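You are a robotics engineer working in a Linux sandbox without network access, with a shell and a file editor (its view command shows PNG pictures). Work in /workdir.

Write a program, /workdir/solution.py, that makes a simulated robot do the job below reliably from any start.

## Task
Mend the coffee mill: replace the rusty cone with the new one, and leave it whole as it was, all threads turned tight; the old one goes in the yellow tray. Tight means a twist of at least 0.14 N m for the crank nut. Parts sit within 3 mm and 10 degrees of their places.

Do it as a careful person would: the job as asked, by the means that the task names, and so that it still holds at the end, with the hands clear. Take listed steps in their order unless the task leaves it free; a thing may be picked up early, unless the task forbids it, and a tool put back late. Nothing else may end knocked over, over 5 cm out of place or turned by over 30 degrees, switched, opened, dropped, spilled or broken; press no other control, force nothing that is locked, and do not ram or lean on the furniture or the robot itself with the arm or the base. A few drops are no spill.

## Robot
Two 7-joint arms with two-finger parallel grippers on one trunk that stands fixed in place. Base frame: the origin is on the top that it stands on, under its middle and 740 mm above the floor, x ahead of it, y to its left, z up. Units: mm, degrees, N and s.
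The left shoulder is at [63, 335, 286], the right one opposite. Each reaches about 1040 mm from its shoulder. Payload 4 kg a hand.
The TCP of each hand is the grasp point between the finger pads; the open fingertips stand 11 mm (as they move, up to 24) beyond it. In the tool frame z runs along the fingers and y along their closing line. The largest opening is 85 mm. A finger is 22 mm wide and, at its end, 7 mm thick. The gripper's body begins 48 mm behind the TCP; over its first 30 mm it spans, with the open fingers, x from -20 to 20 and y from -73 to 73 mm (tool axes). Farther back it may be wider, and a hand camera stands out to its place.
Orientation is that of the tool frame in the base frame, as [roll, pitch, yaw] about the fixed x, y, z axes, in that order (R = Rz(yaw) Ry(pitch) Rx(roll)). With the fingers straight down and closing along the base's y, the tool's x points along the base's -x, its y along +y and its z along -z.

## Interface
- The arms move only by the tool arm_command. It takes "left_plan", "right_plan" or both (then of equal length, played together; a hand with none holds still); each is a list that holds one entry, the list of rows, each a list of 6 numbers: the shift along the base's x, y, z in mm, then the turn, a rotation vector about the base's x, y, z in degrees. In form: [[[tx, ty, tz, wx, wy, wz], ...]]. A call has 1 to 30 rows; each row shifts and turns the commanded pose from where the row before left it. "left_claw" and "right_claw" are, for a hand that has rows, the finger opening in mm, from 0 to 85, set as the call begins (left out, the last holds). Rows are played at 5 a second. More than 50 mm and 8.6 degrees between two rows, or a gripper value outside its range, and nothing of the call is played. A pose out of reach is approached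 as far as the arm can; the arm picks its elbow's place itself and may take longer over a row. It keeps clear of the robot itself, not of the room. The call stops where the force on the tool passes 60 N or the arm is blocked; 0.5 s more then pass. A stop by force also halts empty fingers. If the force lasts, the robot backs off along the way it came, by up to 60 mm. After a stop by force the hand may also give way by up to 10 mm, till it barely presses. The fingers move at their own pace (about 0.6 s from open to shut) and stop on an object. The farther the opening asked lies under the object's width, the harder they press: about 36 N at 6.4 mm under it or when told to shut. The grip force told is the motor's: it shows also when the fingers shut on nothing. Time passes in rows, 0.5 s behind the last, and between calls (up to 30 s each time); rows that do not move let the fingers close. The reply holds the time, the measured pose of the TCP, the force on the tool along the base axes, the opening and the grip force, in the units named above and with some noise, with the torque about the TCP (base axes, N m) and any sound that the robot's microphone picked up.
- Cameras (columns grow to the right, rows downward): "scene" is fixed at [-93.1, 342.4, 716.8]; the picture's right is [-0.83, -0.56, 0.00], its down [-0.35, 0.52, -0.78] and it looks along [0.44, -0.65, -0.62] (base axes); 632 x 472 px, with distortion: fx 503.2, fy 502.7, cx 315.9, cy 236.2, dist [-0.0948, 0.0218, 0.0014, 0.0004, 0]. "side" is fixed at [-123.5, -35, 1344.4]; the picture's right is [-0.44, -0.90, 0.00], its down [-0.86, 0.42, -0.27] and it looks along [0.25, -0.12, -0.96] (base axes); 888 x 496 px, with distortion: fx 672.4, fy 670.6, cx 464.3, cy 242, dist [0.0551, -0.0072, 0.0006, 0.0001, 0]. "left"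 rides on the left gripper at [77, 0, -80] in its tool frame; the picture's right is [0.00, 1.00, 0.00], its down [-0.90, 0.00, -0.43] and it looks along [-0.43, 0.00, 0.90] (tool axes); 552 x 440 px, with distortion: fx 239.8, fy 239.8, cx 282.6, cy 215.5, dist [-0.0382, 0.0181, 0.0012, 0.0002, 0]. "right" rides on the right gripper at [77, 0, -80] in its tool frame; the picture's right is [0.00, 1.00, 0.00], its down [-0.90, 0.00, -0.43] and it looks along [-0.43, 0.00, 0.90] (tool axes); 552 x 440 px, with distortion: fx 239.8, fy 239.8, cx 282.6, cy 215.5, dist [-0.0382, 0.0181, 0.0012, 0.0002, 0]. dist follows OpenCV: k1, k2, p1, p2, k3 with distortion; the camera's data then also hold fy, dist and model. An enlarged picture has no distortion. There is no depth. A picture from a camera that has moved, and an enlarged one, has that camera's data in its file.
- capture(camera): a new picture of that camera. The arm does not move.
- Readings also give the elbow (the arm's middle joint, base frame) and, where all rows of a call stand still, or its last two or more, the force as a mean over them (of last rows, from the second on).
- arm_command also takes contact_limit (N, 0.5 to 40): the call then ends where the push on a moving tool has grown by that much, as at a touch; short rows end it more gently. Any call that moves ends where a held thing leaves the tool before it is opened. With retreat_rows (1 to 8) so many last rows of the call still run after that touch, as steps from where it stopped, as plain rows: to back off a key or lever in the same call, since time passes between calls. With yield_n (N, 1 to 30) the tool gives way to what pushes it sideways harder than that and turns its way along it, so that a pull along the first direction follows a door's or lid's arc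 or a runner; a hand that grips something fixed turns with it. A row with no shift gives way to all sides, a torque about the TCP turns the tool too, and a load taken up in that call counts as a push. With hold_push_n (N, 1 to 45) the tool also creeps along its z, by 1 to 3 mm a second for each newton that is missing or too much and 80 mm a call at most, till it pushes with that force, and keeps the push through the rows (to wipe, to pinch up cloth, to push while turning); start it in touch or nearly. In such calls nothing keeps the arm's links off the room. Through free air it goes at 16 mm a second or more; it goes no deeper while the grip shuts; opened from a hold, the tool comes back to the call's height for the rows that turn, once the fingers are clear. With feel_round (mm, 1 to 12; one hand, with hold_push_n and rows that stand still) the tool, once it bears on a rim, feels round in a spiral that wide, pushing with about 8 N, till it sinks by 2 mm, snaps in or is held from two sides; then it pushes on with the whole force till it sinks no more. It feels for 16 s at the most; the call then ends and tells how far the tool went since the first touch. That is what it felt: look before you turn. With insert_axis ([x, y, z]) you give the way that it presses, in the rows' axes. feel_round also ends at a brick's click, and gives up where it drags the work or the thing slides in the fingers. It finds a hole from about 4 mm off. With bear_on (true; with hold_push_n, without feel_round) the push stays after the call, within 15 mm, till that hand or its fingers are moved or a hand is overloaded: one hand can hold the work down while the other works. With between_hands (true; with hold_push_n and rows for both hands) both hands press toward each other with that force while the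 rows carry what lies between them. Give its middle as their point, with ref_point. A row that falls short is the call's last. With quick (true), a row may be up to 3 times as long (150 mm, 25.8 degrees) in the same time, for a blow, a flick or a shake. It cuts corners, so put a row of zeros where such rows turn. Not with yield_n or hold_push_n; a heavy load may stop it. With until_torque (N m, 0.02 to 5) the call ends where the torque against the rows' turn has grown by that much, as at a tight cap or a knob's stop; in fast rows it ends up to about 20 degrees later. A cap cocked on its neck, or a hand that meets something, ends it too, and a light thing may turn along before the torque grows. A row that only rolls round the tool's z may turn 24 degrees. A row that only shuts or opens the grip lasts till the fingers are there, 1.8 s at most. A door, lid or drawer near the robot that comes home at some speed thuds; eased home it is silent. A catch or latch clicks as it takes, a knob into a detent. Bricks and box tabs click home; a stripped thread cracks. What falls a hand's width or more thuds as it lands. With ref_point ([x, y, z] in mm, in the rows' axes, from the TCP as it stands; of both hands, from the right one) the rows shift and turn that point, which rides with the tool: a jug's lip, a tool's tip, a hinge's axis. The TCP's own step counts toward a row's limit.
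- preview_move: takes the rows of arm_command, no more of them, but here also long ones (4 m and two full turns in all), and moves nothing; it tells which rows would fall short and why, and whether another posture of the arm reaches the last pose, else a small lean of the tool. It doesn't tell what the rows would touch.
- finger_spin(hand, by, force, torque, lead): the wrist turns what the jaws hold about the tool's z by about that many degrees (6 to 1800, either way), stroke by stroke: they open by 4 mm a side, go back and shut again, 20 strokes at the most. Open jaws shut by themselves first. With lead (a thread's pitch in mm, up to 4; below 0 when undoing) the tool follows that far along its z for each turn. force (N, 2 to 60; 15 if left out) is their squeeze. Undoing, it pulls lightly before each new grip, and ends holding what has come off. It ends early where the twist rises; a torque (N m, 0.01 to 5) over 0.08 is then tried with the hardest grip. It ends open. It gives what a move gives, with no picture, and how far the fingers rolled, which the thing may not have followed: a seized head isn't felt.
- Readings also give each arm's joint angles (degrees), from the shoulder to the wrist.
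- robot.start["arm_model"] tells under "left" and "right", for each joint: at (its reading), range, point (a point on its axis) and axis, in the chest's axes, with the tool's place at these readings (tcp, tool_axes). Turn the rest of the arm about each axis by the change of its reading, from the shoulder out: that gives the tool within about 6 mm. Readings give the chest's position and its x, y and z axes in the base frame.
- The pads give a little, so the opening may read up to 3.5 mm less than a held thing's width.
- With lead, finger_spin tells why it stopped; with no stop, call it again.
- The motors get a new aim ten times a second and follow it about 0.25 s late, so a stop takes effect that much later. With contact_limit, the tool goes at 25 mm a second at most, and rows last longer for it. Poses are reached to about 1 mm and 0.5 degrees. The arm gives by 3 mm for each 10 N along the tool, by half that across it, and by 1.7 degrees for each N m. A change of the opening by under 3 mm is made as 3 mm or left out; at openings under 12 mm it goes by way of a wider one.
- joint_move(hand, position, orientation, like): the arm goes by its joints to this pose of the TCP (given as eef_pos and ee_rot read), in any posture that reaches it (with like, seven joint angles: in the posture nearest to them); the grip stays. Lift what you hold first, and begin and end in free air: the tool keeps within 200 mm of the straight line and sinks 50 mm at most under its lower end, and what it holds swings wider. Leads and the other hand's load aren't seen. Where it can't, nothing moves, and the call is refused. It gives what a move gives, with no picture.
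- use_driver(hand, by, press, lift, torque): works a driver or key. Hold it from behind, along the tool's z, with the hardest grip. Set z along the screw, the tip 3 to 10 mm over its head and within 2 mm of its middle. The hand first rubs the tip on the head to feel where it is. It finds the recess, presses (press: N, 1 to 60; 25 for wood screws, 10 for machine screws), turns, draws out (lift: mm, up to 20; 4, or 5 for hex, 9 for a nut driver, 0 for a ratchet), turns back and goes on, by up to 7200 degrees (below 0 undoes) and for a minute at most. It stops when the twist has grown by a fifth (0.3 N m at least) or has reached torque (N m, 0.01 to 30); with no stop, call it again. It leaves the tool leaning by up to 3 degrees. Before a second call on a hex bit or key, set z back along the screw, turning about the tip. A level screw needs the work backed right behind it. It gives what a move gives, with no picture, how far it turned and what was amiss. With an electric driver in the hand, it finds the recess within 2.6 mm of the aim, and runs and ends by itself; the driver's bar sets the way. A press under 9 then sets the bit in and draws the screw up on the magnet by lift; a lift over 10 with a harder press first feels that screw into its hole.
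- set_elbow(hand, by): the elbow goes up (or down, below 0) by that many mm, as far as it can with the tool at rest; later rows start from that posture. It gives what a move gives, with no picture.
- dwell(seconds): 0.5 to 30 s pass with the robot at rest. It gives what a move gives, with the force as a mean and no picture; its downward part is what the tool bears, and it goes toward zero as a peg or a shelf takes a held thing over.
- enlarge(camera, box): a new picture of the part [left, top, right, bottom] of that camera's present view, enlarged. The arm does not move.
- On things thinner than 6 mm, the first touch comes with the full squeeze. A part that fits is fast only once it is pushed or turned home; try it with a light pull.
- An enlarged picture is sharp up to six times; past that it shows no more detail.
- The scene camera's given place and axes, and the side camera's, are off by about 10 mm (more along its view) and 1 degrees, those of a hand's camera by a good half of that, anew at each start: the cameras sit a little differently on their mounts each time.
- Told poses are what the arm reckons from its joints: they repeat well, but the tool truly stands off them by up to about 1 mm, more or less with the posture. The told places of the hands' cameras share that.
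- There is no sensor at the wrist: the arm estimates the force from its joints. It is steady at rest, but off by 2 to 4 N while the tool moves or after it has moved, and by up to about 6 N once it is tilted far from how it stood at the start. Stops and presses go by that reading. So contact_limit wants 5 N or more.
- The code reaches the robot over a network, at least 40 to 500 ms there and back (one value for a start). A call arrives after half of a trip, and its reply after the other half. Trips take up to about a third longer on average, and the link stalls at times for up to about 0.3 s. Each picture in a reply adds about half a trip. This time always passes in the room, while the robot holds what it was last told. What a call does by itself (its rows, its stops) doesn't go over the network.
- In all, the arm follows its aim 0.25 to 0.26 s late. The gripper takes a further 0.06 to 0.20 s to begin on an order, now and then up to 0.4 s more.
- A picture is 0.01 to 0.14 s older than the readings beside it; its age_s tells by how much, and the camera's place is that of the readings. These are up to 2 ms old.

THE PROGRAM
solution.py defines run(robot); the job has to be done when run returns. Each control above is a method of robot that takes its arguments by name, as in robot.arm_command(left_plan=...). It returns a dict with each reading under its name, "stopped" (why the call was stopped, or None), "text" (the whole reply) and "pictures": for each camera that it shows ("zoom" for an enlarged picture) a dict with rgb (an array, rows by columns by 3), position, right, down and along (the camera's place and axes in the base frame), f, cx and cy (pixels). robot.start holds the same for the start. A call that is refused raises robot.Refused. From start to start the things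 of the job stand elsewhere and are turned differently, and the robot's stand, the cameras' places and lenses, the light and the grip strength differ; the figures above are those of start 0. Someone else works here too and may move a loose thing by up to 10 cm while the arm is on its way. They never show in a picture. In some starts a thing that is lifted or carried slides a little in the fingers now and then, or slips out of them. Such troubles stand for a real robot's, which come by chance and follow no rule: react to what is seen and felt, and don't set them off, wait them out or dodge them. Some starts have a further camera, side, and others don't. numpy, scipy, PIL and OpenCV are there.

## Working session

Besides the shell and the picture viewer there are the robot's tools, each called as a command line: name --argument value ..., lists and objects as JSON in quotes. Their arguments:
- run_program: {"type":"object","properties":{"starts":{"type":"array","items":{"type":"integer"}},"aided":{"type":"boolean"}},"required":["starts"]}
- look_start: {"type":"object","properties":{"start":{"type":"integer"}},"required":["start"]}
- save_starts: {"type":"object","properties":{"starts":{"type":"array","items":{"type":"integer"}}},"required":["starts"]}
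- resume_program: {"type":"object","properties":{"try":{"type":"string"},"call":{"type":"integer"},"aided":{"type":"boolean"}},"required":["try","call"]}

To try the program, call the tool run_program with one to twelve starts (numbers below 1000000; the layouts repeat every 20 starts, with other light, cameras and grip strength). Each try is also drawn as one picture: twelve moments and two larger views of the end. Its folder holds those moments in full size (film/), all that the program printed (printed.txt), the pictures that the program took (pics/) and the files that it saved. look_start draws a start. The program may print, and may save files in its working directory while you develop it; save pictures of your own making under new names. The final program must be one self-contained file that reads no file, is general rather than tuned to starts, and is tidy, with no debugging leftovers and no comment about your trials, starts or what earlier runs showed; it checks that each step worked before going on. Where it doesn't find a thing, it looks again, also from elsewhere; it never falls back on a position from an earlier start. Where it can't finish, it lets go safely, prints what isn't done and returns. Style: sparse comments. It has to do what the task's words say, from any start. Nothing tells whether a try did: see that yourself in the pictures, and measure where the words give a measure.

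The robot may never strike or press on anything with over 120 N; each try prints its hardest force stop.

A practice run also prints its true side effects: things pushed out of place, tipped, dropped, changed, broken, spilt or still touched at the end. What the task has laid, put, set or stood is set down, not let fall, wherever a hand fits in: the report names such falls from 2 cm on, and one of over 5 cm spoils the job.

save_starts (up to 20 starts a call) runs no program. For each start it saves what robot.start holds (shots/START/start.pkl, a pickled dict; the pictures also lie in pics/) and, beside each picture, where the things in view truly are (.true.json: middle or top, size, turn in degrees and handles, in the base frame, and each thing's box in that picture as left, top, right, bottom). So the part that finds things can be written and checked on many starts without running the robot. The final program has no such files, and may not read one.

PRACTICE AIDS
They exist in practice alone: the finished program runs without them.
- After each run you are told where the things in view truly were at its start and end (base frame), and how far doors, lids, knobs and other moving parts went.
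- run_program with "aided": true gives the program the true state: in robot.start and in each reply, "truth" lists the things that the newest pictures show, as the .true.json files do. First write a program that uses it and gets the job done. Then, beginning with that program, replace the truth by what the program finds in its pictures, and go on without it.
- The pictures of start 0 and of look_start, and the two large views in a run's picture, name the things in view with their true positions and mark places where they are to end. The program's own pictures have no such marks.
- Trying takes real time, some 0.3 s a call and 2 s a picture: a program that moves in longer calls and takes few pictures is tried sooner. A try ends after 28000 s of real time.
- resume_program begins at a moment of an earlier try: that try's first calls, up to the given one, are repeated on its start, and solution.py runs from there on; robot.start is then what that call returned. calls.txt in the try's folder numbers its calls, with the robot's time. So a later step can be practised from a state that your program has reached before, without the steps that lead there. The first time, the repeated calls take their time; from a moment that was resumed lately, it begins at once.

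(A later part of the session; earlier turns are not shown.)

```bash
cd /workdir; grep -v "arm_command" runs/013_start7/trace.txt | cut -c1-260
```

```text
#15 t=22 cal left True [-2.3   6.43 -1.67] [-0.42  0.39  0.14] [0.74, 0.76, 0.8]
#28 t=27 cal right True [3.35 0.12 2.77] [-0.54  0.26  0.29] [0.75, 0.75, 0.8]
#35 t=27 examine mill q=0.54 col=0.94 (180.3,109.4,-0.6 y169.8 l0.0) from (181.2,111.6,0.0 y170.0 l0.0) TRUE [182.0, 110.0, 63.0] y-10.0 t0
#36 t=27 examine tray q=0.58 col=0.90 (353.9,-19.3,-0.2 y134.0 l0.0) from (354.0,-18.0,0.0 y135.0 l0.0) TRUE [355.0, -19.0, 4.0] y-46.0 tNone
#37 t=27 examine new cone q=0.42 col=0.95 (40.7,216.5,0.0 y0.9 l0.0) from (40.8,217.0,0.0 y0.0 l0.0) TRUE [42.0, 216.0, 17.0] y123.0 t0
#38 t=27 examine new cone q=0.20 col=0.59 (179.7,449.1,-0.0 y34.4 l0.0) from (181.0,449.3,0.0 y0.0 l0.0) TRUE [42.0, 216.0, 17.0] y123.0 t0
#39 t=27 examine new cone q=0.25 col=0.77 (290.4,354.5,-0.0 y45.3 l0.0) from (288.5,359.0,0.0 y20.0 l0.0) TRUE [42.0, 216.0, 17.0] y123.0 t0
#40 t=27 examine new cone q=0.00 col=0.50 (82.7,-159.7,0.0 y0.0 l0.0) from (86.9,-155.5,0.0 y0.0 l0.0) TRUE [42.0, 216.0, 17.0] y123.0 t0
#41 t=27 examine new cone q=0.21 col=0.77 (270.2,355.5,0.0 y30.5 l0.0) from (271.2,357.1,0.0 y20.0 l0.0) TRUE [42.0, 216.0, 17.0] y123.0 t0
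#42 t=27 examine new cone q=0.40 col=0.83 (37.5,218.7,-0.0 y0.5 l0.0) from (37.0,218.9,0.0 y0.0 l0.0) TRUE [42.0, 216.0, 17.0] y123.0 t0
#43 t=27 examine new cone q=0.11 col=0.95 (583.7,63.3,-0.0 y11.6 l0.0) from (580.3,61.4,0.0 y0.0 l0.0) TRUE [42.0, 216.0, 17.0] y123.0 t0
#44 t=27 examine new cone q=0.12 col=0.95 (593.3,68.9,0.0 y51.1 l0.0) from (589.9,67.2,0.0 y20.0 l0.0) TRUE [42.0, 216.0, 17.0] y123.0 t0
#45 t=27 examine new cone q=0.14 col=0.95 (461.6,34.6,0.0 y34.9 l0.0) from (457.4,30.7,0.0 y0.0 l0.0) TRUE [42.0, 216.0, 17.0] y123.0 t0
#46 t=27 examine new cone q=0.10 col=0.95 (530.1,64.9,-0.0 y24.8 l0.0) from (526.6,63.4,0.0 y0.0 l0.0) TRUE [42.0, 216.0, 17.0] y123.0 t0
#46 t=27 >> Done: look over the table.
#51 t=50 examine mill q=0.57 col=0.94 (180.6,109.9,-1.0 y-10.1 l0.0) from (180.3,109.4,-0.6 y-10.2 l0.0) TRUE [182.0, 110.0, 63.0] y-10.0 t0
#55 t=57 examine mill q=0.66 col=0.94 (182.0,109.5,-1.1 y-10.1 l0.0) from (180.6,109.9,-1.0 y-10.1 l0.0) TRUE [182.0, 110.0, 63.0] y-10.0 t0
#59 t=60 examine mill q=0.60 col=0.94 (181.3,109.1,-0.8 y-10.0 l0.0) from (182.0,109.5,-1.1 y-10.1 l0.0) TRUE [182.0, 110.0, 63.0] y-10.0 t0
#60 t=60 cal right 0 [3.31 0.52 2.61] [-0.29  0.29  0.3 ] [0.75, 0.75, 0.8]
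#60 t=60 mill (181.4,110.0,-0.9 y-10.0 l0.0) crank (-0.0,-0.0,102.0 y-90.1 l0.0)
#60 t=60 >> Done: study the mill.
#63 t=65 examine mill q=0.63 col=0.94 (181.6,109.9,-0.6 y-10.1 l0.0) from (181.4,110.0,-0.9 y-10.0 l0.0) TRUE [182.0, 110.0, 63.0] y-10.0 t0
#69 t=70 nut 114.76 TRUE [182.0, 110.0, 125.0] y-10.0 t0
#113 t=134 examine mill q=0.63 col=0.94 (181.7,109.9,-0.7 y-10.1 l0.0) from (181.6,109.9,-0.6 y-10.1 l0.0) TRUE [182.0, 110.0, 63.0] y-10.0 t0
#119 t=139 nut 117.64 TRUE [182.0, 110.0, 128.0] y36.0 t0
#149 t=186 examine mill q=0.62 col=0.94 (181.9,109.8,-0.5 y-10.1 l0.0) from (181.7,109.9,-0.7 y-10.1 l0.0) TRUE [182.0, 110.0, 63.0] y-10.0 t0
#155 t=191 nut 119.91 TRUE [182.0, 110.0, 130.0] y-99.0 t0
#165 t=204 examine mill q=0.63 col=0.94 (181.7,109.7,-0.9 y-10.1 l0.0) from (181.9,109.8,-0.5 y-10.1 l0.0) TRUE [182.0, 110.0, 63.0] y-10.0 t0
#171 t=209 nut 120.89 TRUE [182.0, 109.0, 131.0] y95.0 t0
#172 t=209    finger_spin right {'by': -540, 'lead': -1.0, 'force': 30} [182.0, 109.1, 152.0] [179.9, 0.1, -75.4] F [-0.5, -0.7, -0.9] M -0.24 w 24.8 el [314.2, -154.9, 572.0] q7 169.0 it has come off its thread and is still held ['fingers rolled: -210.0', 'st
#175 t=222 >> Done: undo the nut.
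#175 t=222 plan crank nut aside right tilt 0 aside (-18.3,149.7,0.0 y160.0 l0.0)
#181 t=234 hold crank nut q=0.71 shift [ 0.27  0.01 -0.56] turn [-0.   0.2 -0. ] (-18.4,149.7,35.5 y160.5 l0.3) TRUE [-18.0, 149.0, 46.0] y107.0 t0
#186 t=240 examine crank nut q=0.60 col=0.94 (-18.0,149.3,0.3 y160.0 l0.0) from (-18.3,149.7,0.0 y160.0 l0.0) TRUE [-18.0, 149.0, 10.0] y106.0 t0
#186 t=240 >> Done: lay the nut aside.
#186 t=240 plan crank aside right tilt 0 aside (221.7,-30.3,0.0 y-100.0 l0.0)
#189 t=243 examine mill q=0.63 col=0.94 (181.6,109.9,-0.5 y-10.1 l0.0) from (181.7,109.7,-0.9 y-10.1 l0.0) TRUE [182.0, 110.0, 63.0] y-10.0 t0
#189 t=243 plan crank aside right tilt 0 aside (221.6,-30.1,0.0 y-160.0 l0.0)
#194 t=246 examine mill q=0.64 col=0.90 (181.7,110.1,-0.2 y-10.0 l0.0) from (181.6,109.9,-0.5 y-10.1 l0.0) TRUE [182.0, 110.0, 63.0] y-10.0 t0
#201 t=255 plan crank aside right tilt 0 aside (221.7,-29.9,0.0 y-140.0 l0.0)
#206 t=259 hold crank q=0.64 shift [ 0.01 -0.05 -1.41] turn [-0.   6.7  0.1] (222.8,-29.4,36.0 y-139.7 l6.8) TRUE [190.0, -57.0, 51.0] y-140.0 t6
#211 t=265 examine crank q=0.41 col=0.93 (223.7,-28.4,-0.4 y-138.9 l0.0) from (221.7,-29.9,0.0 y-140.0 l0.0) TRUE [192.0, -56.0, 19.0] y-139.0 t2
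#211 t=265 >> Done: take off the crank.
#211 t=265 plan bridge bar aside right tilt 0 aside (501.7,-69.9,0.0 y20.0 l0.0)
#214 t=269 examine mill q=0.59 col=0.93 (181.8,109.4,-0.5 y-10.1 l0.0) from (181.7,110.1,-0.2 y-10.0 l0.0) TRUE [182.0, 110.0, 63.0] y-10.0 t0
#214 t=269 plan bridge bar aside right tilt 0 aside (501.8,-70.6,0.0 y20.0 l0.0)
#220 t=273 examine mill q=0.63 col=0.90 (182.1,109.7,-0.3 y-10.1 l0.0) from (181.8,109.4,-0.5 y-10.1 l0.0) TRUE [182.0, 110.0, 63.0] y-10.0 t0
#227 t=283 plan bridge bar aside right tilt 0 aside (502.1,-70.3,0.0 y20.0 l0.0)
#232 t=290 hold bridge bar q=0.68 shift [-0.67 -0.02 -0.66] turn [-0.1  0.2  0. ] (501.2,-70.6,35.8 y19.6 l0.3) TRUE [501.0, -71.0, 45.0] y20.0 t0
#237 t=296 examine bridge bar q=0.68 col=0.93 (501.6,-70.2,-0.1 y20.1 l0.0) from (502.1,-70.3,0.0 y20.0 l0.0) TRUE [502.0, -70.0, 9.0] y20.0 t0
#237 t=296 >> Done: take off the bridge bar.
#237 t=296 plan rusty cone tray right tilt 0 tray (353.9,-19.3,3.8 y-121.0 l0.0)
#240 t=302 examine mill q=0.56 col=0.93 (181.4,110.2,-0.2 y-10.1 l0.0) from (182.1,109.7,-0.3 y-10.1 l0.0) TRUE [182.0, 110.0, 63.0] y-10.0 t0
#240 t=302 plan rusty cone tray right tilt 0 tray (353.9,-19.3,3.8 y-121.0 l0.0)
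#245 t=305 examine mill q=0.55 col=0.75 (181.6,109.9,-0.1 y-10.0 l0.0) from (181.4,110.2,-0.2 y-10.1 l0.0) TRUE [182.0, 110.0, 63.0] y-10.0 t0
#251 t=316 plan rusty cone tray right tilt 0 tray (353.9,-19.3,3.8 y-121.0 l0.0)
#254 t=321 examine tray q=0.64 col=0.88 (355.3,-18.9,0.3 y134.1 l0.0) from (353.9,-19.3,-0.2 y134.0 l0.0) TRUE [355.0, -19.0, 4.0] y-46.0 tNone
#256 t=322 hold rusty cone q=0.71 shift [-0.2   0.08  0.45] turn [-0.3  1.7  0.2] (356.3,-19.4,38.6 y-121.0 l1.9) TRUE [356.0, -19.0, 56.0] y-121.0 t0
#261 t=328 examine rusty cone q=0.70 col=0.68 (356.9,-18.5,4.3 y-89.1 l0.0) from (355.3,-18.9,4.3 y-121.0 l0.0) TRUE [356.0, -18.0, 21.0] y-128.0 t0
#261 t=328 >> Done: put the rusty cone in the tray.
#261 t=328 plan new cone mill right tilt 20 aside (281.6,-110.1,0.0 y-160.0 l0.0)
#265 t=340    set_elbow right {'by': 200} [15.2, 202.3, 107.6] [179.7, 20.0, -149.1] F [0.2, 0.2, 0.5] M -0.37 w 31.9 el [42.0, -58.0, 607.1] q7 75.5  ['right hand out of reach, approached as far as the arm can: row 1']
#266 t=342 examine new cone q=0.48 col=0.86 (41.2,215.5,0.4 y2.8 l0.0) from (40.7,216.5,0.0 y0.9 l0.0) TRUE [42.0, 216.0, 17.0] y123.0 t0
#266 t=342 plan new cone mill right tilt 20 aside (281.6,-110.1,0.0 y-160.0 l0.0)
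#269 t=344 examine new cone q=0.45 col=0.86 (40.5,214.9,0.7 y3.2 l0.0) from (41.2,215.5,0.4 y2.8 l0.0) TRUE [42.0, 216.0, 17.0] y123.0 t0
#275 t=351 plan new cone mill right tilt 20 aside (281.6,-110.1,0.0 y-160.0 l0.0)
#281 t=361 hold new cone q=0.59 shift [-0.17  0.14 -0.34] turn [-0.1  1.7 -0.1] (281.7,-109.0,35.3 y-159.7 l1.5) TRUE [280.0, -111.0, 51.0] y-40.0 t0
#286 t=367 examine new cone q=0.48 col=0.95 (280.8,-110.6,0.3 y-161.2 l0.0) from (281.6,-110.1,0.0 y-160.0 l0.0) TRUE [280.0, -112.0, 17.0] y-40.0 t0
#286 t=367 plan new cone mill right tilt 0 mill (181.6,109.9,49.9 y-170.0 l0.0)
#289 t=370 examine new cone q=0.55 col=0.95 (280.3,-111.0,0.5 y-161.9 l0.0) from (280.8,-110.6,0.3 y-161.2 l0.0) TRUE [280.0, -112.0, 17.0] y-40.0 t0
#289 t=370 plan new cone mill right tilt 0 mill (181.6,109.9,49.9 y-170.0 l0.0)
#293 t=372 examine new cone q=0.02 col=0.95 (287.0,-117.6,0.5 y-157.2 l0.0) from (280.3,-111.0,0.5 y-161.9 l0.0) TRUE [194.0, -106.0, 17.0] y-41.0 t0
#293 t=372 >> Looking for the new cone.
#301 t=375 examine new cone q=0.47 col=0.86 (193.1,-106.3,-0.0 y-0.4 l0.0) from (193.9,-105.3,0.0 y0.0 l0.0) TRUE [194.0, -106.0, 17.0] y-41.0 t0
#302 t=375 examine new cone q=0.24 col=0.95 (443.9,-82.1,0.0 y29.9 l0.0) from (445.4,-84.1,0.0 y20.0 l0.0) TRUE [194.0, -106.0, 17.0] y-41.0 t0
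#303 t=375 examine new cone q=0.01 col=0.75 (92.5,-49.3,-0.0 y20.0 l0.0) from (88.3,-51.5,0.0 y0.0 l0.0) TRUE [194.0, -106.0, 17.0] y-41.0 t0
#304 t=375 examine new cone q=0.16 col=0.94 (232.3,-28.5,0.0 y35.1 l0.0) from (236.1,-24.6,0.0 y0.0 l0.0) TRUE [194.0, -106.0, 17.0] y-41.0 t0
#305 t=375 examine new cone q=0.14 col=0.95 (469.7,33.8,-0.0 y34.4 l0.0) from (466.5,31.1,0.0 y0.0 l0.0) TRUE [194.0, -106.0, 17.0] y-41.0 t0
#305 t=375 >> Trouble: the new cone was not where it had been.
#305 t=375 plan new cone mill right tilt 20 aside (281.6,-110.1,0.0 y-80.0 l0.0)
#308 t=382 examine new cone q=0.51 col=0.95 (194.0,-104.5,0.2 y-1.4 l0.0) from (193.1,-106.3,-0.0 y-0.4 l0.0) TRUE [194.0, -106.0, 17.0] y-41.0 t0
#308 t=382 plan new cone mill right tilt 20 aside (281.6,-110.1,0.0 y-80.0 l0.0)
#311 t=384 examine new cone q=0.54 col=0.86 (193.8,-103.6,0.8 y-2.1 l0.0) from (194.0,-104.5,0.2 y-1.4 l0.0) TRUE [194.0, -106.0, 17.0] y-41.0 t0
#317 t=391 plan new cone mill right tilt 20 aside (281.6,-110.1,0.0 y-80.0 l0.0)
#322 t=397 hold new cone q=0.58 shift [ 0.2   0.09 -0.24] turn [-0.1  1.6 -0.2] (282.0,-110.3,34.6 y-79.8 l1.4) TRUE [279.0, -111.0, 50.0] y-119.0 t0
#327 t=402 examine new cone q=0.52 col=0.86 (279.6,-111.7,-0.0 y-82.0 l0.0) from (281.6,-110.1,0.0 y-80.0 l0.0) TRUE [279.0, -112.0, 17.0] y-119.0 t0
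#327 t=402 plan new cone mill right tilt 0 mill (181.6,109.9,49.9 y-10.0 l0.0)
#330 t=406 examine new cone q=0.59 col=0.95 (279.1,-111.3,0.1 y-80.9 l0.0) from (279.6,-111.7,-0.0 y-82.0 l0.0) TRUE [279.0, -112.0, 17.0] y-119.0 t0
#330 t=406 plan new cone mill right tilt 0 mill (181.6,109.9,49.9 y-10.0 l0.0)
#334 t=408 examine new cone q=0.59 col=0.86 (279.1,-111.5,0.1 y-81.6 l0.0) from (279.1,-111.3,0.1 y-80.9 l0.0) TRUE [279.0, -112.0, 17.0] y-119.0 t0
#339 t=414 plan new cone mill right tilt 0 mill (181.6,109.9,49.9 y-50.0 l0.0)
#342 t=418 examine mill q=0.58 col=0.79 (182.4,110.2,-0.3 y-9.9 l0.0) from (181.6,109.9,-0.1 y-10.0 l0.0) TRUE [182.0, 110.0, 63.0] y-10.0 t0
#344 t=419 hold new cone q=0.65 shift [-0.54  0.01  0.16] turn [-0.   1.7 -0.8] (183.6,111.5,137.2 y-49.2 l1.7) TRUE [183.0, 111.0, 154.0] y-88.0 t0
#351 t=429 >> Done: fit the new cone.
#351 t=429 plan bridge bar mill right tilt 0 mill (182.4,110.2,83.7 y-9.9 l0.0)
#354 t=434 examine bridge bar q=0.69 col=0.93 (502.1,-69.6,-0.1 y20.2 l0.0) from (501.6,-70.2,-0.1 y20.1 l0.0) TRUE [502.0, -70.0, 9.0] y20.0 t0
#354 t=434 plan bridge bar mill right tilt 0 mill (182.4,110.2,83.7 y-9.9 l0.0)
#358 t=437 examine bridge bar q=0.71 col=0.93 (502.3,-69.8,-0.2 y20.1 l0.0) from (502.1,-69.6,-0.1 y20.2 l0.0) TRUE [502.0, -70.0, 9.0] y20.0 t0
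#366 t=445 plan bridge bar mill right tilt 0 mill (182.4,110.2,83.7 y-9.9 l0.0)
#369 t=451 examine mill q=0.59 col=0.94 (182.0,109.8,-0.4 y-10.1 l0.0) from (182.4,110.2,-0.3 y-9.9 l0.0) TRUE [182.0, 110.0, 63.0] y-10.0 t0
#371 t=452 hold bridge bar q=0.60 shift [-0.33  0.03  0.21] turn [ 0.2 -0.3 -0. ] (181.5,110.2,136.4 y-10.2 l0.5) TRUE [181.0, 110.0, 146.0] y-10.0 t0
#376 t=460 >> Done: fit the bridge bar.
#376 t=460 plan crank mill right tilt 0 mill (182.0,109.8,101.6 y-100.2 l0.0)
#379 t=464 examine crank q=0.43 col=0.93 (223.0,-28.6,-0.7 y-139.0 l0.0) from (223.7,-28.4,-0.4 y-138.9 l0.0) TRUE [192.0, -56.0, 19.0] y-139.0 t2
#379 t=464 plan crank mill right tilt 0 mill (182.0,109.8,101.6 y-100.2 l0.0)
#382 t=466 examine crank q=0.44 col=0.93 (221.5,-30.1,-0.7 y-139.0 l0.0) from (223.0,-28.6,-0.7 y-139.0 l0.0) TRUE [192.0, -56.0, 19.0] y-139.0 t2
#387 t=472 plan crank mill right tilt 0 mill (182.0,109.8,101.6 y-100.2 l0.0)
#390 t=475 examine mill q=0.62 col=0.94 (181.8,110.1,-0.4 y-10.1 l0.0) from (182.0,109.8,-0.4 y-10.1 l0.0) TRUE [182.0, 110.0, 63.0] y-10.0 t0
#392 t=476 hold crank q=0.69 shift [-0.31 -0.01 -0.23] turn [-0.   0.9 -0.3] (181.6,110.3,137.4 y-100.0 l0.6) TRUE [175.0, 71.0, 157.0] y-100.0 t2
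#400 t=485 >> Done: fit the crank.
#400 t=485 plan crank nut mill right tilt 0 mill (181.8,110.1,120.6 y64.9 l0.0)
#403 t=490 examine crank nut q=0.58 col=0.94 (-18.5,149.7,0.5 y159.9 l0.0) from (-18.0,149.3,0.3 y160.0 l0.0) TRUE [-18.0, 149.0, 10.0] y106.0 t0
#403 t=490 plan crank nut mill right tilt 0 mill (181.8,110.1,120.6 y64.9 l0.0)
#406 t=492 examine crank nut q=0.54 col=0.94 (-18.4,149.2,0.4 y159.0 l0.0) from (-18.5,149.7,0.5 y159.9 l0.0) TRUE [-18.0, 149.0, 10.0] y106.0 t0
#414 t=500 plan crank nut mill right tilt 0 mill (181.8,110.1,120.6 y94.9 l0.0)
#417 t=504 examine mill q=0.57 col=0.94 (181.5,109.9,-0.4 y-10.1 l0.0) from (181.8,110.1,-0.4 y-10.1 l0.0) TRUE [182.0, 110.0, 63.0] y-10.0 t0
#419 t=505 hold crank nut q=0.68 shift [ 0.4   0.11 -0.16] turn [0.  0.7 0.1] (181.6,110.8,137.2 y95.0 l0.9) TRUE [182.0, 110.0, 147.0] y42.0 t0
#426 t=512 >> Done: put the nut on.
#429 t=514 examine mill q=0.63 col=0.94 (181.6,109.9,-0.5 y-10.0 l0.0) from (181.5,109.9,-0.4 y-10.1 l0.0) TRUE [182.0, 110.0, 63.0] y-10.0 t0
#434 t=518 nut 120.41 TRUE [182.0, 110.0, 131.0] y42.0 t0
#472 t=578 examine mill q=0.63 col=0.94 (181.5,109.9,-0.9 y-10.1 l0.0) from (181.6,109.9,-0.5 y-10.0 l0.0) TRUE [182.0, 110.0, 63.0] y-10.0 t0
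#478 t=583 nut 117.76 TRUE [182.0, 110.0, 127.0] y-17.0 t0
#499 t=614 examine mill q=0.63 col=0.94 (181.5,109.8,-0.8 y-10.1 l0.0) from (181.5,109.9,-0.9 y-10.1 l0.0) TRUE [182.0, 110.0, 63.0] y-10.0 t0
#505 t=619 nut 115.89 TRUE [182.0, 110.0, 126.0] y-159.0 t0
#506 t=619    finger_spin right {'by': 720, 'lead': 1.0, 'force': 30, 'torque': 0.2} [182.0, 109.7, 139.6] [-180.0, 0.5, -25.0] F [0.9, 1.2, 0.6] M -0.16 w 39.7 el [106.2, -122.3, 649.1] q7 -94.4 the twist at the wrist rose to the torque asked for ['fingers ro
#510 t=669 examine mill q=0.64 col=0.94 (181.8,110.0,-0.7 y-10.2 l0.0) from (181.5,109.8,-0.8 y-10.1 l0.0) TRUE [182.0, 110.0, 63.0] y-10.0 t0
#513 t=672 nut 115.05 TRUE [182.0, 110.0, 125.0] y43.0 t0
#519 t=680 >> The nut stands at 115.0 mm and bears 0.50 N m.
#519 t=680 >> Done: tighten the nut.
```

```bash
cd /workdir; grep -v "arm_command" runs/013_start5/trace.txt | cut -c1-460; tail -22 runs/013_start5/trace.txt | cut -c1-300
```

```text
#15 t=23 cal left True [ 0.46 -3.43 -5.03] [ 0.03  0.08 -0.7 ] [0.72, 0.77, 0.79]
#28 t=29 cal right True [-0.22  0.88 -0.16] [-0.77  0.08  0.28] [0.76, 0.77, 0.81]
#35 t=29 examine mill q=0.49 col=0.94 (178.5,-24.9,-0.3 y3.2 l0.0) from (177.6,-25.2,0.0 y5.0 l0.0) TRUE [181.0, -24.0, 63.0] y-87.0 t0
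#36 t=29 examine mill q=0.50 col=0.94 (178.6,-24.9,-0.2 y93.2 l0.0) from (177.6,-25.2,0.0 y95.0 l0.0) TRUE [181.0, -24.0, 63.0] y-87.0 t0
#37 t=29 examine tray q=0.67 col=0.90 (199.7,-239.8,0.0 y62.7 l0.0) from (202.8,-237.6,0.0 y65.0 l0.0) TRUE [203.0, -238.0, 4.0] y-117.0 tNone
#38 t=29 examine new cone q=0.51 col=0.95 (301.7,173.8,-0.0 y51.9 l0.0) from (301.9,174.7,0.0 y20.0 l0.0) TRUE [304.0, 174.0, 17.0] y15.0 t0
#38 t=29 >> Done: look over the table.
#43 t=53 examine mill q=0.57 col=0.94 (181.8,-23.4,-1.1 y-86.9 l0.0) from (178.6,-24.9,-0.2 y-86.8 l0.0) TRUE [181.0, -24.0, 63.0] y-87.0 t0
#47 t=60 examine mill q=0.59 col=0.83 (180.1,-24.1,-1.1 y-86.8 l0.0) from (181.8,-23.4,-1.1 y-86.9 l0.0) TRUE [181.0, -24.0, 63.0] y-87.0 t0
#51 t=64 examine mill q=0.57 col=0.94 (180.7,-23.2,-1.3 y-86.8 l0.0) from (180.1,-24.1,-1.1 y-86.8 l0.0) TRUE [181.0, -24.0, 63.0] y-87.0 t0
#52 t=64 cal left 0 [ 0.46 -3.01 -5.21] [ 0.28  0.08 -0.71] [0.73, 0.78, 0.79]
#52 t=64 mill (181.0,-24.0,-1.1 y-86.9 l0.0) crank (-0.0,-0.0,102.0 y-89.4 l0.0)
#52 t=64 >> Done: study the mill.
#55 t=68 examine mill q=0.61 col=0.83 (181.3,-23.7,-1.1 y-86.8 l0.0) from (181.0,-24.0,-1.1 y-86.9 l0.0) TRUE [181.0, -24.0, 63.0] y-87.0 t0
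#61 t=74 nut 115.17 TRUE [181.0, -24.0, 125.0] y-87.0 t0
#105 t=141 examine mill q=0.60 col=0.83 (181.4,-23.9,-1.1 y-86.8 l0.0) from (181.3,-23.7,-1.1 y-86.8 l0.0) TRUE [181.0, -24.0, 63.0] y-87.0 t0
#111 t=147 nut 118.31 TRUE [181.0, -24.0, 128.0] y-87.0 t0
#145 t=198 examine mill q=0.60 col=0.83 (181.3,-24.3,-1.1 y-86.8 l0.0) from (181.4,-23.9,-1.1 y-86.8 l0.0) TRUE [181.0, -24.0, 63.0] y-87.0 t0
#151 t=203 nut 120.8 TRUE [181.0, -24.0, 130.0] y-88.0 t0
#152 t=203    finger_spin left {'by': -540, 'lead': -1.0, 'force': 30} [181.0, -23.9, 148.3] [179.9, 0.2, 108.8] F [0.2, 0.1, -0.6] M 0.17 w 38.1 el [35.0, 159.0, 668.9] q7 -158.7  ['fingers rolled: -540.0', 'strokes: 4']
#153 t=249    finger_spin left {'by': -540, 'lead': -1.0, 'force': 30} [180.7, -23.9, 149.2] [179.9, -0.4, 9.0] F [0.7, -1.0, -0.5] M 0.14 w 38.4 el [87.0, 182.0, 679.2] q7 -73.6  ['fingers rolled: -436.0', 'strokes: 9']
#154 t=337    finger_spin left {'by': -540, 'lead': -1.0, 'force': 30} [180.6, -24.0, 150.2] [179.8, -0.1, 10.0] F [1.7, 0.5, -1.3] M 0.15 w 39.7 el [86.0, 182.0, 679.1] q7 -73.7  ['fingers rolled: -357.0', 'strokes: 10']
#155 t=420    finger_spin left {'by': -540, 'lead': -1.0, 'force': 30} [180.3, -24.0, 150.3] [179.8, -0.2, 10.9] F [-0.5, -1.1, 1.3] M 0.05 w 39.7 el [103.1, 187.9, 680.0] q7 -79.5 it turns too hard, or the strokes slip, at about 0.63 N m ['fingers rolled: -137.0', 'strokes: 6', 'stopped: it turns too hard, or the strokes slip, at about 0.63 N m']
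#155 t=466 >> Stopping, as the nut does not come off. Not done: undo the nut, lay the nut aside, take off the crank, take off the bridge bar, put the rusty cone in the tray, fit the new cone, fit the bridge bar, fit the crank, put the nut on, tighten the nut.
#136 t=186    arm_command left {'left_plan': 1} [180.7, -23.5, 145.1] [179.8, 0.0, -165.9] F [0.8, -1.1, 1.1] M 0.12 w 38.1 el [366.9, 210.9, 548.0] q7 38.4  []
#137 t=187    arm_command left {'left_plan': 1} [182.2, -23.6, 145.2] [179.8, 0.0, -165.9] F [0.3, -0.7, 0.6] M 0.1 w 38.1 el [368.0, 212.0, 548.2] q7 38.7  []
#138 t=188    arm_command left {'left_plan': 1} [181.2, -24.2, 145.1] [-179.7, 0.2, -166.5] F [0.0, -0.4, 0.4] M 0.06 w 38.1 el [366.9, 212.0, 549.0] q7 38.6  []
#139 t=189    arm_command left {'left_plan': 1, 'left_claw': 0.0} [181.2, -23.7, 145.1] [-179.7, -0.3, -166.4] F [-0.1, 0.9, 0.8] M 0.1 w 26.2 el [368.1, 214.0, 547.8] q7 38.8  []
#140 t=190    arm_command left {'left_plan': 10} [181.1, -23.9, 144.9] [-180.0, 0.1, 23.6] F [1.9, 1.1, -6.6] M 0.17 w 25.0 el [-7.9, 132.0, 651.1] q7 -61.7  []
#141 t=193    arm_command left {'left_plan': 1, 'left_claw': 38.0} [181.1, -24.0, 145.0] [-180.0, 0.1, 23.5] F [1.0, -0.1, -0.2] M 0.16 w 38.1 el [-7.9, 132.9, 651.1] q7 -61.7  []
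#142 t=194    arm_command left {'left_plan': 5} [181.3, -24.8, 146.9] [-179.8, -0.2, -71.6] F [0.0, 0.1, 1.7] M 0.1 w 38.1 el [146.0, 198.1, 676.0] q7 -8.4  []
#144 t=196    arm_command left {'left_plan': 2, 'left_claw': 42.0} [180.8, -23.5, 195.8] [-179.8, -0.2, -70.9] F [-1.1, -0.3, 0.3] M -0.02 w 41.9 el [131.1, 229.2, 688.0] q7 -6.9  []
#145 t=198 examine mill q=0.60 col=0.83 (181.3,-24.3,-1.1 y-86.8 l0.0) from (181.4,-23.9,-1.1 y-86.8 l0.0) TRUE [181.0, -24.0, 63.0] y-87.0 t0
#146 t=198    arm_command left {'left_plan': 1} [180.5, -23.6, 166.9] [-179.9, 0.1, -70.8] F [-0.7, 1.4, 1.1] M 0.07 w 41.9 el [141.1, 211.0, 681.0] q7 -8.1  []
#147 t=199    arm_command left {'left_plan': 1} [181.1, -24.3, 168.3] [-179.9, 0.0, -70.8] F [-0.8, 1.3, 0.6] M -0.08 w 41.9 el [139.8, 211.9, 681.8] q7 -8.0  []
#148 t=200    arm_command left {'left_plan': 1} [182.0, -23.7, 168.1] [-179.9, 0.0, -71.3] F [-1.1, 0.7, 0.3] M -0.02 w 41.9 el [141.0, 211.9, 682.0] q7 -7.4  []
#149 t=200    arm_command left {'left_plan': 1} [182.1, -25.0, 168.0] [179.7, -0.2, -71.3] F [-0.6, 0.8, 0.8] M -0.07 w 41.9 el [142.0, 212.0, 681.1] q7 -6.8  []
#151 t=201    arm_command left {'left_plan': 6, 'contact_limit': 10} [181.8, -24.7, 146.3] [179.7, -0.2, -71.3] F [0.4, -0.6, -0.9] M 0.25 w 41.9 el [149.2, 199.0, 675.9] q7 -7.8  []
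#151 t=203 nut 120.8 TRUE [181.0, -24.0, 130.0] y-88.0 t0
#152 t=203    finger_spin left {'by': -540, 'lead': -1.0, 'force': 30} [181.0, -23.9, 148.3] [179.9, 0.2, 108.8] F [0.2, 0.1, -0.6] M 0.17 w 38.1 el [35.0, 159.0, 668.9] q7 -158.7  ['fingers rolled: -540.0', 'strokes: 4']
#153 t=249    finger_spin left {'by': -540, 'lead': -1.0, 'force': 30} [180.7, -23.9, 149.2] [179.9, -0.4, 9.0] F [0.7, -1.0, -0.5] M 0.14 w 38.4 el [87.0, 182.0, 679.2] q7 -73.6  ['fingers rolled: -436.0', 'strokes: 9']
#154 t=337    finger_spin left {'by': -540, 'lead': -1.0, 'force': 30} [180.6, -24.0, 150.2] [179.8, -0.1, 10.0] F [1.7, 0.5, -1.3] M 0.15 w 39.7 el [86.0, 182.0, 679.1] q7 -73.7  ['fingers rolled: -357.0', 'strokes: 10']
#155 t=420    finger_spin left {'by': -540, 'lead': -1.0, 'force': 30} [180.3, -24.0, 150.3] [179.8, -0.2, 10.9] F [-0.5, -1.1, 1.3] M 0.05 w 39.7 el [103.1, 187.9, 680.0] q7 -79.5 it turns too hard, or the strokes slip, at about 0.63 N m ['fingers rolled: -137.0', 'strokes: 6', 'stopped: it turns t
#155 t=466 >> Stopping, as the nut does not come off. Not done: undo the nut, lay the nut aside, take off the crank, take off the bridge bar, put the rusty cone in the tray, fit the new cone, fit the bridge bar, fit the crank, put the nut on, tighten the nut.
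#156 t=466    arm_command left {'left_plan': 4} [180.6, -23.4, 240.8] [179.8, -0.2, 10.9] F [0.5, -1.2, -0.5] M 0.01 w 39.7 el [89.1, 241.0, 696.0] q7 -80.6  []
#157 t=467    arm_command right {'right_plan': 1} [130.4, -640.1, 450.2] [179.8, -0.3, -76.8] F [1.3, 0.7, -0.6] M -0.09 w 84.8 el [55.0, -338.0, 707.1] q7 0.4  []
```

```bash
cd /workdir; grep -v "arm_command" runs/013_start0/trace.txt | cut -c1-260 | head -80;  grep -A25 "Done: take off the crank" runs/013_start0/trace.txt | cut -c1-300
```

```text
#1 t=0   preview left hand would fall short: row 4 (row 4: joint 6 at its end (1 is at the shoulder); short by 8.0 mm and 0.0 degrees; no clear posture reaches the last pose from here; it does with the tool turned by [0.0, -15.0, 0.0] degrees about the base ax
#16 t=26 cal left True [-2.93  0.47  7.01] [-0.24  0.31 -0.69] [0.74, 0.76, 0.77]
#29 t=34 cal right True [ 5.82 -5.84  1.81] [-0.09 -0.37  0.43] [0.76, 0.76, 0.82]
#36 t=34 examine mill q=0.42 col=0.93 (216.2,-220.1,-0.6 y116.4 l0.0) from (217.2,-219.6,0.0 y115.0 l0.0) TRUE [214.0, -219.0, 63.0] y-64.0 t0
#37 t=34 examine mill q=0.38 col=0.93 (216.2,-220.1,-0.5 y26.5 l0.0) from (217.2,-219.6,0.0 y25.0 l0.0) TRUE [214.0, -219.0, 63.0] y-64.0 t0
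#38 t=34 examine mill q=0.20 col=0.50 (241.5,-207.2,-0.0 y28.9 l0.0) from (235.2,-201.6,0.0 y35.0 l0.0) TRUE [214.0, -219.0, 63.0] y-64.0 t0
#39 t=34 examine mill q=0.22 col=0.50 (227.0,-214.8,0.0 y116.5 l0.0) from (231.6,-208.8,0.0 y115.0 l0.0) TRUE [214.0, -219.0, 63.0] y-64.0 t0
#40 t=34 examine mill q=0.19 col=0.93 (216.8,-215.4,-0.0 y111.2 l0.0) from (220.8,-208.8,0.0 y105.0 l0.0) TRUE [214.0, -219.0, 63.0] y-64.0 t0
#41 t=34 examine mill q=0.54 col=0.94 (210.1,-219.5,-0.3 y116.7 l0.0) from (210.0,-219.6,0.0 y115.0 l0.0) TRUE [214.0, -219.0, 63.0] y-64.0 t0
#42 t=34 examine tray q=0.60 col=0.90 (246.0,-406.4,-0.1 y72.9 l0.0) from (246.0,-406.8,0.0 y70.0 l0.0) TRUE [242.0, -406.0, 4.0] y-107.0 tNone
#43 t=34 examine new cone q=0.48 col=0.95 (254.3,7.5,-0.0 y27.4 l0.0) from (253.9,7.7,0.0 y20.0 l0.0) TRUE [251.0, 8.0, 17.0] y30.0 t0
#44 t=34 examine new cone q=0.20 col=0.50 (449.1,42.8,0.0 y-1.1 l0.0) from (449.8,44.2,0.0 y0.0 l0.0) TRUE [251.0, 8.0, 17.0] y30.0 t0
#45 t=34 examine new cone q=0.23 col=0.95 (568.6,361.9,0.0 y36.6 l0.0) from (568.8,359.0,0.0 y0.0 l0.0) TRUE [251.0, 8.0, 17.0] y30.0 t0
#46 t=34 examine new cone q=0.00 col=0.50 (88.4,433.6,0.0 y20.0 l0.0) from (92.6,437.8,0.0 y20.0 l0.0) TRUE [251.0, 8.0, 17.0] y30.0 t0
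#47 t=34 examine new cone q=0.30 col=0.59 (553.6,449.2,-0.0 y5.3 l0.0) from (553.4,449.3,0.0 y0.0 l0.0) TRUE [251.0, 8.0, 17.0] y30.0 t0
#48 t=34 examine new cone q=0.45 col=0.95 (247.3,7.4,-0.0 y26.9 l0.0) from (248.2,7.7,0.0 y20.0 l0.0) TRUE [251.0, 8.0, 17.0] y30.0 t0
#49 t=34 examine new cone q=0.18 col=0.59 (441.8,40.2,0.0 y25.3 l0.0) from (442.1,40.3,0.0 y20.0 l0.0) TRUE [251.0, 8.0, 17.0] y30.0 t0
#50 t=34 examine new cone q=0.22 col=0.77 (597.2,277.3,-0.0 y20.7 l0.0) from (597.6,274.6,0.0 y0.0 l0.0) TRUE [251.0, 8.0, 17.0] y30.0 t0
#51 t=34 examine new cone q=0.16 col=0.95 (594.3,-26.2,-0.0 y-1.0 l0.0) from (593.8,-25.0,0.0 y0.0 l0.0) TRUE [251.0, 8.0, 17.0] y30.0 t0
#52 t=34 examine new cone q=0.24 col=0.59 (458.5,-93.8,-0.0 y48.9 l0.0) from (459.4,-94.1,0.0 y20.0 l0.0) TRUE [251.0, 8.0, 17.0] y30.0 t0
#52 t=34 >> Done: look over the table.
#57 t=72 examine mill q=0.57 col=0.72 (211.8,-219.9,-0.4 y-63.5 l0.0) from (210.1,-219.5,-0.3 y-63.3 l0.0) TRUE [214.0, -219.0, 63.0] y-64.0 t0
#61 t=79 examine mill q=0.57 col=0.83 (214.9,-219.1,-1.2 y-63.5 l0.0) from (211.8,-219.9,-0.4 y-63.5 l0.0) TRUE [214.0, -219.0, 63.0] y-64.0 t0
#65 t=84 examine mill q=0.55 col=0.94 (213.9,-220.3,-0.9 y-63.5 l0.0) from (214.9,-219.1,-1.2 y-63.5 l0.0) TRUE [214.0, -219.0, 63.0] y-64.0 t0
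#66 t=84 cal left 0 [-2.99 -0.12  7.09] [-0.68  0.34 -0.7 ] [0.73, 0.74, 0.79]
#66 t=84 mill (213.4,-219.0,-1.1 y-63.4 l0.0) crank (-0.0,-0.0,102.0 y-89.8 l0.0)
#66 t=84 >> Done: study the mill.
#69 t=89 examine mill q=0.60 col=0.83 (213.3,-218.8,-0.9 y-63.5 l0.0) from (213.4,-219.0,-1.1 y-63.4 l0.0) TRUE [214.0, -219.0, 63.0] y-64.0 t0
#72 t=93 nut 114.73 TRUE [214.0, -219.0, 125.0] y-64.0 t0
#115 t=168 examine mill q=0.59 col=0.83 (213.4,-218.5,-0.8 y-63.5 l0.0) from (213.3,-218.8,-0.9 y-63.5 l0.0) TRUE [214.0, -219.0, 63.0] y-63.0 t0
#121 t=174 nut 117.79 TRUE [214.0, -219.0, 128.0] y-46.0 t0
#154 t=233 examine mill q=0.58 col=0.94 (213.8,-218.5,-0.7 y-63.4 l0.0) from (213.4,-218.5,-0.8 y-63.5 l0.0) TRUE [214.0, -219.0, 63.0] y-63.0 t0
#160 t=240 nut 120.39 TRUE [214.0, -219.0, 130.0] y132.0 t0
#161 t=240    finger_spin left {'by': -540, 'lead': -1.0, 'force': 30} [213.1, -218.8, 150.9] [-179.9, -0.1, 105.8] F [-0.7, 0.6, -2.0] M -0.12 w 24.8 el [53.2, 25.0, 576.0] q7 -161.3 it has come off its thread and is still held ['fingers rolled: -180.0', 'str
#164 t=253 >> Done: undo the nut.
#164 t=253 plan crank nut aside left tilt 0 aside (333.8,-138.5,0.0 y160.0 l0.0)
#170 t=265 hold crank nut q=0.70 shift [ 0.06  0.04 -0.85] turn [-0.   0.4  0. ] (333.5,-138.5,35.2 y160.2 l0.3) TRUE [334.0, -138.0, 45.0] y109.0 t0
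#175 t=272 examine crank nut q=0.70 col=0.94 (334.0,-138.3,0.1 y160.1 l0.0) from (333.8,-138.5,0.0 y160.0 l0.0) TRUE [334.0, -138.0, 10.0] y109.0 t0
#175 t=272 >> Done: lay the nut aside.
#175 t=272 plan crank aside left tilt 0 aside (113.8,-118.5,0.0 y80.0 l0.0)
#178 t=279 examine mill q=0.62 col=0.94 (213.3,-218.8,-0.6 y-63.4 l0.0) from (213.8,-218.5,-0.7 y-63.4 l0.0) TRUE [214.0, -219.0, 63.0] y-63.0 t0
#178 t=279 plan crank aside left tilt 0 aside (93.3,-138.8,0.0 y40.0 l0.0)
#184 t=284 examine mill q=0.65 col=0.90 (213.6,-218.7,-0.1 y-63.4 l0.0) from (213.3,-218.8,-0.6 y-63.4 l0.0) TRUE [214.0, -219.0, 63.0] y-63.0 t0
#193 t=297 plan crank aside left tilt 0 aside (93.6,-138.7,0.0 y40.0 l0.0)
#199 t=308 hold crank q=0.64 shift [-0.94 -0.05 -0.27] turn [-0.   6.4  0.3] (93.9,-138.6,35.6 y39.7 l6.2) TRUE [126.0, -112.0, 52.0] y40.0 t6
#204 t=315 examine crank q=0.41 col=0.93 (93.6,-138.7,0.1 y39.4 l0.0) from (93.6,-138.7,0.0 y40.0 l0.0) TRUE [125.0, -113.0, 19.0] y40.0 t2
#204 t=315 >> Done: take off the crank.
#204 t=315 plan bridge bar aside left tilt 0 aside (-46.4,-178.7,0.0 y-140.0 l0.0)
#207 t=321 examine mill q=0.61 col=0.93 (213.6,-218.9,-0.2 y-63.5 l0.0) from (213.6,-218.7,-0.1 y-63.4 l0.0) TRUE [214.0, -219.0, 63.0] y-63.0 t0
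#207 t=321 plan bridge bar aside left tilt 0 aside (-46.4,-178.9,0.0 y-140.0 l0.0)
#212 t=326 examine mill q=0.61 col=0.90 (213.3,-218.9,-0.2 y-63.4 l0.0) from (213.6,-218.9,-0.2 y-63.5 l0.0) TRUE [214.0, -219.0, 63.0] y-63.0 t0
#221 t=339 plan bridge bar aside left tilt 0 aside (-46.7,-178.9,0.0 y-140.0 l0.0)
#221 t=339 >> Trouble: the left arm has no clear way.
#221 t=339 plan bridge bar aside left tilt 0 aside (-46.7,-178.9,0.0 y-140.0 l0.0)
#221 t=339 >> Trouble: the left arm has no clear way.
#221 t=339 plan bridge bar aside left tilt 0 aside (-46.7,-178.9,0.0 y-140.0 l0.0)
#221 t=339 >> Trouble: the left arm has no clear way.
#221 t=339 plan bridge bar aside left tilt 0 aside (-46.7,-178.9,0.0 y-140.0 l0.0)
#221 t=339 >> Trouble: the left arm has no clear way.
#221 t=339 plan bridge bar aside left tilt 0 aside (-46.7,-178.9,0.0 y-140.0 l0.0)
#221 t=339 >> Trouble: the left arm has no clear way.
#221 t=339 plan bridge bar aside left tilt 0 aside (-46.7,-178.9,0.0 y-140.0 l0.0)
#221 t=339 >> Trouble: the left arm has no clear way.
#221 t=339 plan bridge bar aside left tilt 0 aside (-46.7,-178.9,0.0 y-140.0 l0.0)
#221 t=339 >> Trouble: the left arm has no clear way.
#221 t=339 plan bridge bar aside left tilt 0 aside (-46.7,-178.9,0.0 y-140.0 l0.0)
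#221 t=339 >> Trouble: the left arm has no clear way.
#221 t=339 plan bridge bar aside left tilt 0 aside (-46.7,-178.9,0.0 y-140.0 l0.0)
#221 t=339 >> Trouble: the left arm has no clear way.
#221 t=339 plan bridge bar aside left tilt 0 aside (-46.7,-178.9,0.0 y-140.0 l0.0)
#221 t=339 >> Trouble: the left arm has no clear way.
#221 t=339 plan bridge bar aside left tilt 0 aside (-46.7,-178.9,0.0 y-140.0 l0.0)
#221 t=339 >> Trouble: the left arm has no clear way.
#221 t=339 plan bridge bar aside left tilt 0 aside (-46.7,-178.9,0.0 y-140.0 l0.0)
#221 t=339 >> Trouble: the left arm has no clear way.
#221 t=339 plan bridge bar aside left tilt 0 aside (-46.7,-178.9,0.0 y-140.0 l0.0)
#221 t=339 >> Trouble: the left arm has no clear way.
#221 t=339 plan bridge bar aside left tilt 0 aside (-46.7,-178.9,0.0 y-140.0 l0.0)
#221 t=339 >> Trouble: the left arm has no clear way.
#221 t=339 plan bridge bar aside left tilt 0 aside (-46.7,-178.9,0.0 y-140.0 l0.0)
#204 t=315 >> Done: take off the crank.
#204 t=315 plan bridge bar aside left tilt 0 aside (-46.4,-178.7,0.0 y-140.0 l0.0)
#206 t=315    arm_command left {'left_plan': 24, 'left_claw': 33.0} [213.2, -218.8, 178.5] [179.9, -0.1, -63.2] F [-0.2, -1.5, -0.3] M 0.02 w 33.7 el [152.1, 67.8, 602.0] q7 -13.4  []
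#207 t=321 examine mill q=0.61 col=0.93 (213.6,-218.9,-0.2 y-63.5 l0.0) from (213.6,-218.7,-0.1 y-63.4 l0.0) TRUE [214.0, -219.0, 63.0] y-63.0 t0
#207 t=321 plan bridge bar aside left tilt 0 aside (-46.4,-178.9,0.0 y-140.0 l0.0)
#208 t=321    arm_command left {'left_plan': 1} [213.2, -218.6, 178.4] [179.9, -0.1, -63.2] F [-0.3, -1.4, -0.5] M -0.01 w 33.7 el [152.1, 67.8, 602.0] q7 -13.4  []
#209 t=323    arm_command left {'left_plan': 2} [213.1, -219.4, 135.9] [179.9, 0.0, -63.2] F [0.5, -1.0, -1.4] M 0.14 w 33.7 el [156.9, 54.8, 589.0] q7 -13.7  []
#210 t=324    arm_command left {'left_plan': 1} [213.1, -219.0, 135.9] [179.9, -0.1, -63.7] F [-0.1, -0.9, -1.5] M 0.07 w 33.7 el [157.1, 55.0, 590.0] q7 -13.3  []
#211 t=325    arm_command left {'left_plan': 1} [213.7, -218.4, 136.9] [179.9, -0.1, -63.7] F [-0.8, -1.2, -1.1] M 0.04 w 33.7 el [157.9, 55.8, 590.1] q7 -13.2  []
#212 t=326 examine mill q=0.61 col=0.90 (213.3,-218.9,-0.2 y-63.4 l0.0) from (213.6,-218.9,-0.2 y-63.5 l0.0) TRUE [214.0, -219.0, 63.0] y-63.0 t0
#213 t=326    arm_command left {'left_plan': 1} [213.7, -218.5, 136.8] [179.9, -0.1, -63.7] F [-0.9, -1.2, -1.1] M 0.04 w 33.7 el [157.1, 56.0, 590.2] q7 -13.2  []
#214 t=327    arm_command left {'left_plan': 7, 'contact_limit': 10} [213.6, -218.1, 108.6] [179.9, 0.0, -63.7] F [0.3, -2.0, 0.2] M 0.11 w 33.3 el [161.0, 46.9, 580.0] q7 -13.4  []
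#215 t=330    arm_command left {'left_plan': 1} [213.6, -218.2, 109.1] [179.9, -0.1, -63.7] F [0.3, -2.0, 0.2] M 0.12 w 33.3 el [159.9, 46.9, 580.0] q7 -13.4  []
#216 t=330    arm_command left {'left_plan': 1} [213.0, -218.8, 108.0] [-179.6, 0.0, -63.2] F [0.8, -1.0, 0.2] M -0.01 w 33.7 el [158.0, 45.1, 579.0] q7 -14.3  []
#217 t=331    arm_command left {'left_plan': 1} [213.9, -219.5, 108.4] [179.9, -0.1, -63.2] F [0.0, -1.3, 0.7] M -0.09 w 33.7 el [160.0, 46.0, 578.9] q7 -13.8  []
#218 t=332    arm_command left {'left_plan': 1} [213.5, -218.7, 108.3] [179.9, -0.1, -63.7] F [-0.1, -2.4, -0.3] M -0.02 w 33.7 el [159.8, 45.9, 580.1] q7 -13.5  []
#219 t=333    arm_command left {'left_plan': 1, 'left_claw': 0.0} [213.4, -218.7, 108.4] [179.9, -0.1, -63.7] F [0.3, -1.2, 0.7] M -0.04 w 18.2 el [159.8, 45.9, 580.1] q7 -13.5  []
#220 t=334    arm_command left {'left_plan': 13, 'contact_limit': 12} [213.1, -218.6, 158.3] [179.9, -0.1, -63.7] F [0.9, 0.1, -3.5] M -0.41 w 18.2 el [154.8, 63.0, 597.2] q7 -13.3  []
#221 t=338    arm_command left {'left_plan': 2} [212.9, -218.1, 183.1] [179.9, -0.1, -63.7] F [0.0, -0.7, -1.9] M -0.23 w 18.2 el [153.0, 71.0, 603.9] q7 -13.2  []
#221 t=339 plan bridge bar aside left tilt 0 aside (-46.7,-178.9,0.0 y-140.0 l0.0)
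#221 t=339 >> Trouble: the left arm has no clear way.
#221 t=339 plan bridge bar aside left tilt 0 aside (-46.7,-178.9,0.0 y-140.0 l0.0)
#221 t=339 >> Trouble: the left arm has no clear way.
#221 t=339 plan bridge bar aside left tilt 0 aside (-46.7,-178.9,0.0 y-140.0 l0.0)
#221 t=339 >> Trouble: the left arm has no clear way.
#221 t=339 plan bridge bar aside left tilt 0 aside (-46.7,-178.9,0.0 y-140.0 l0.0)
```

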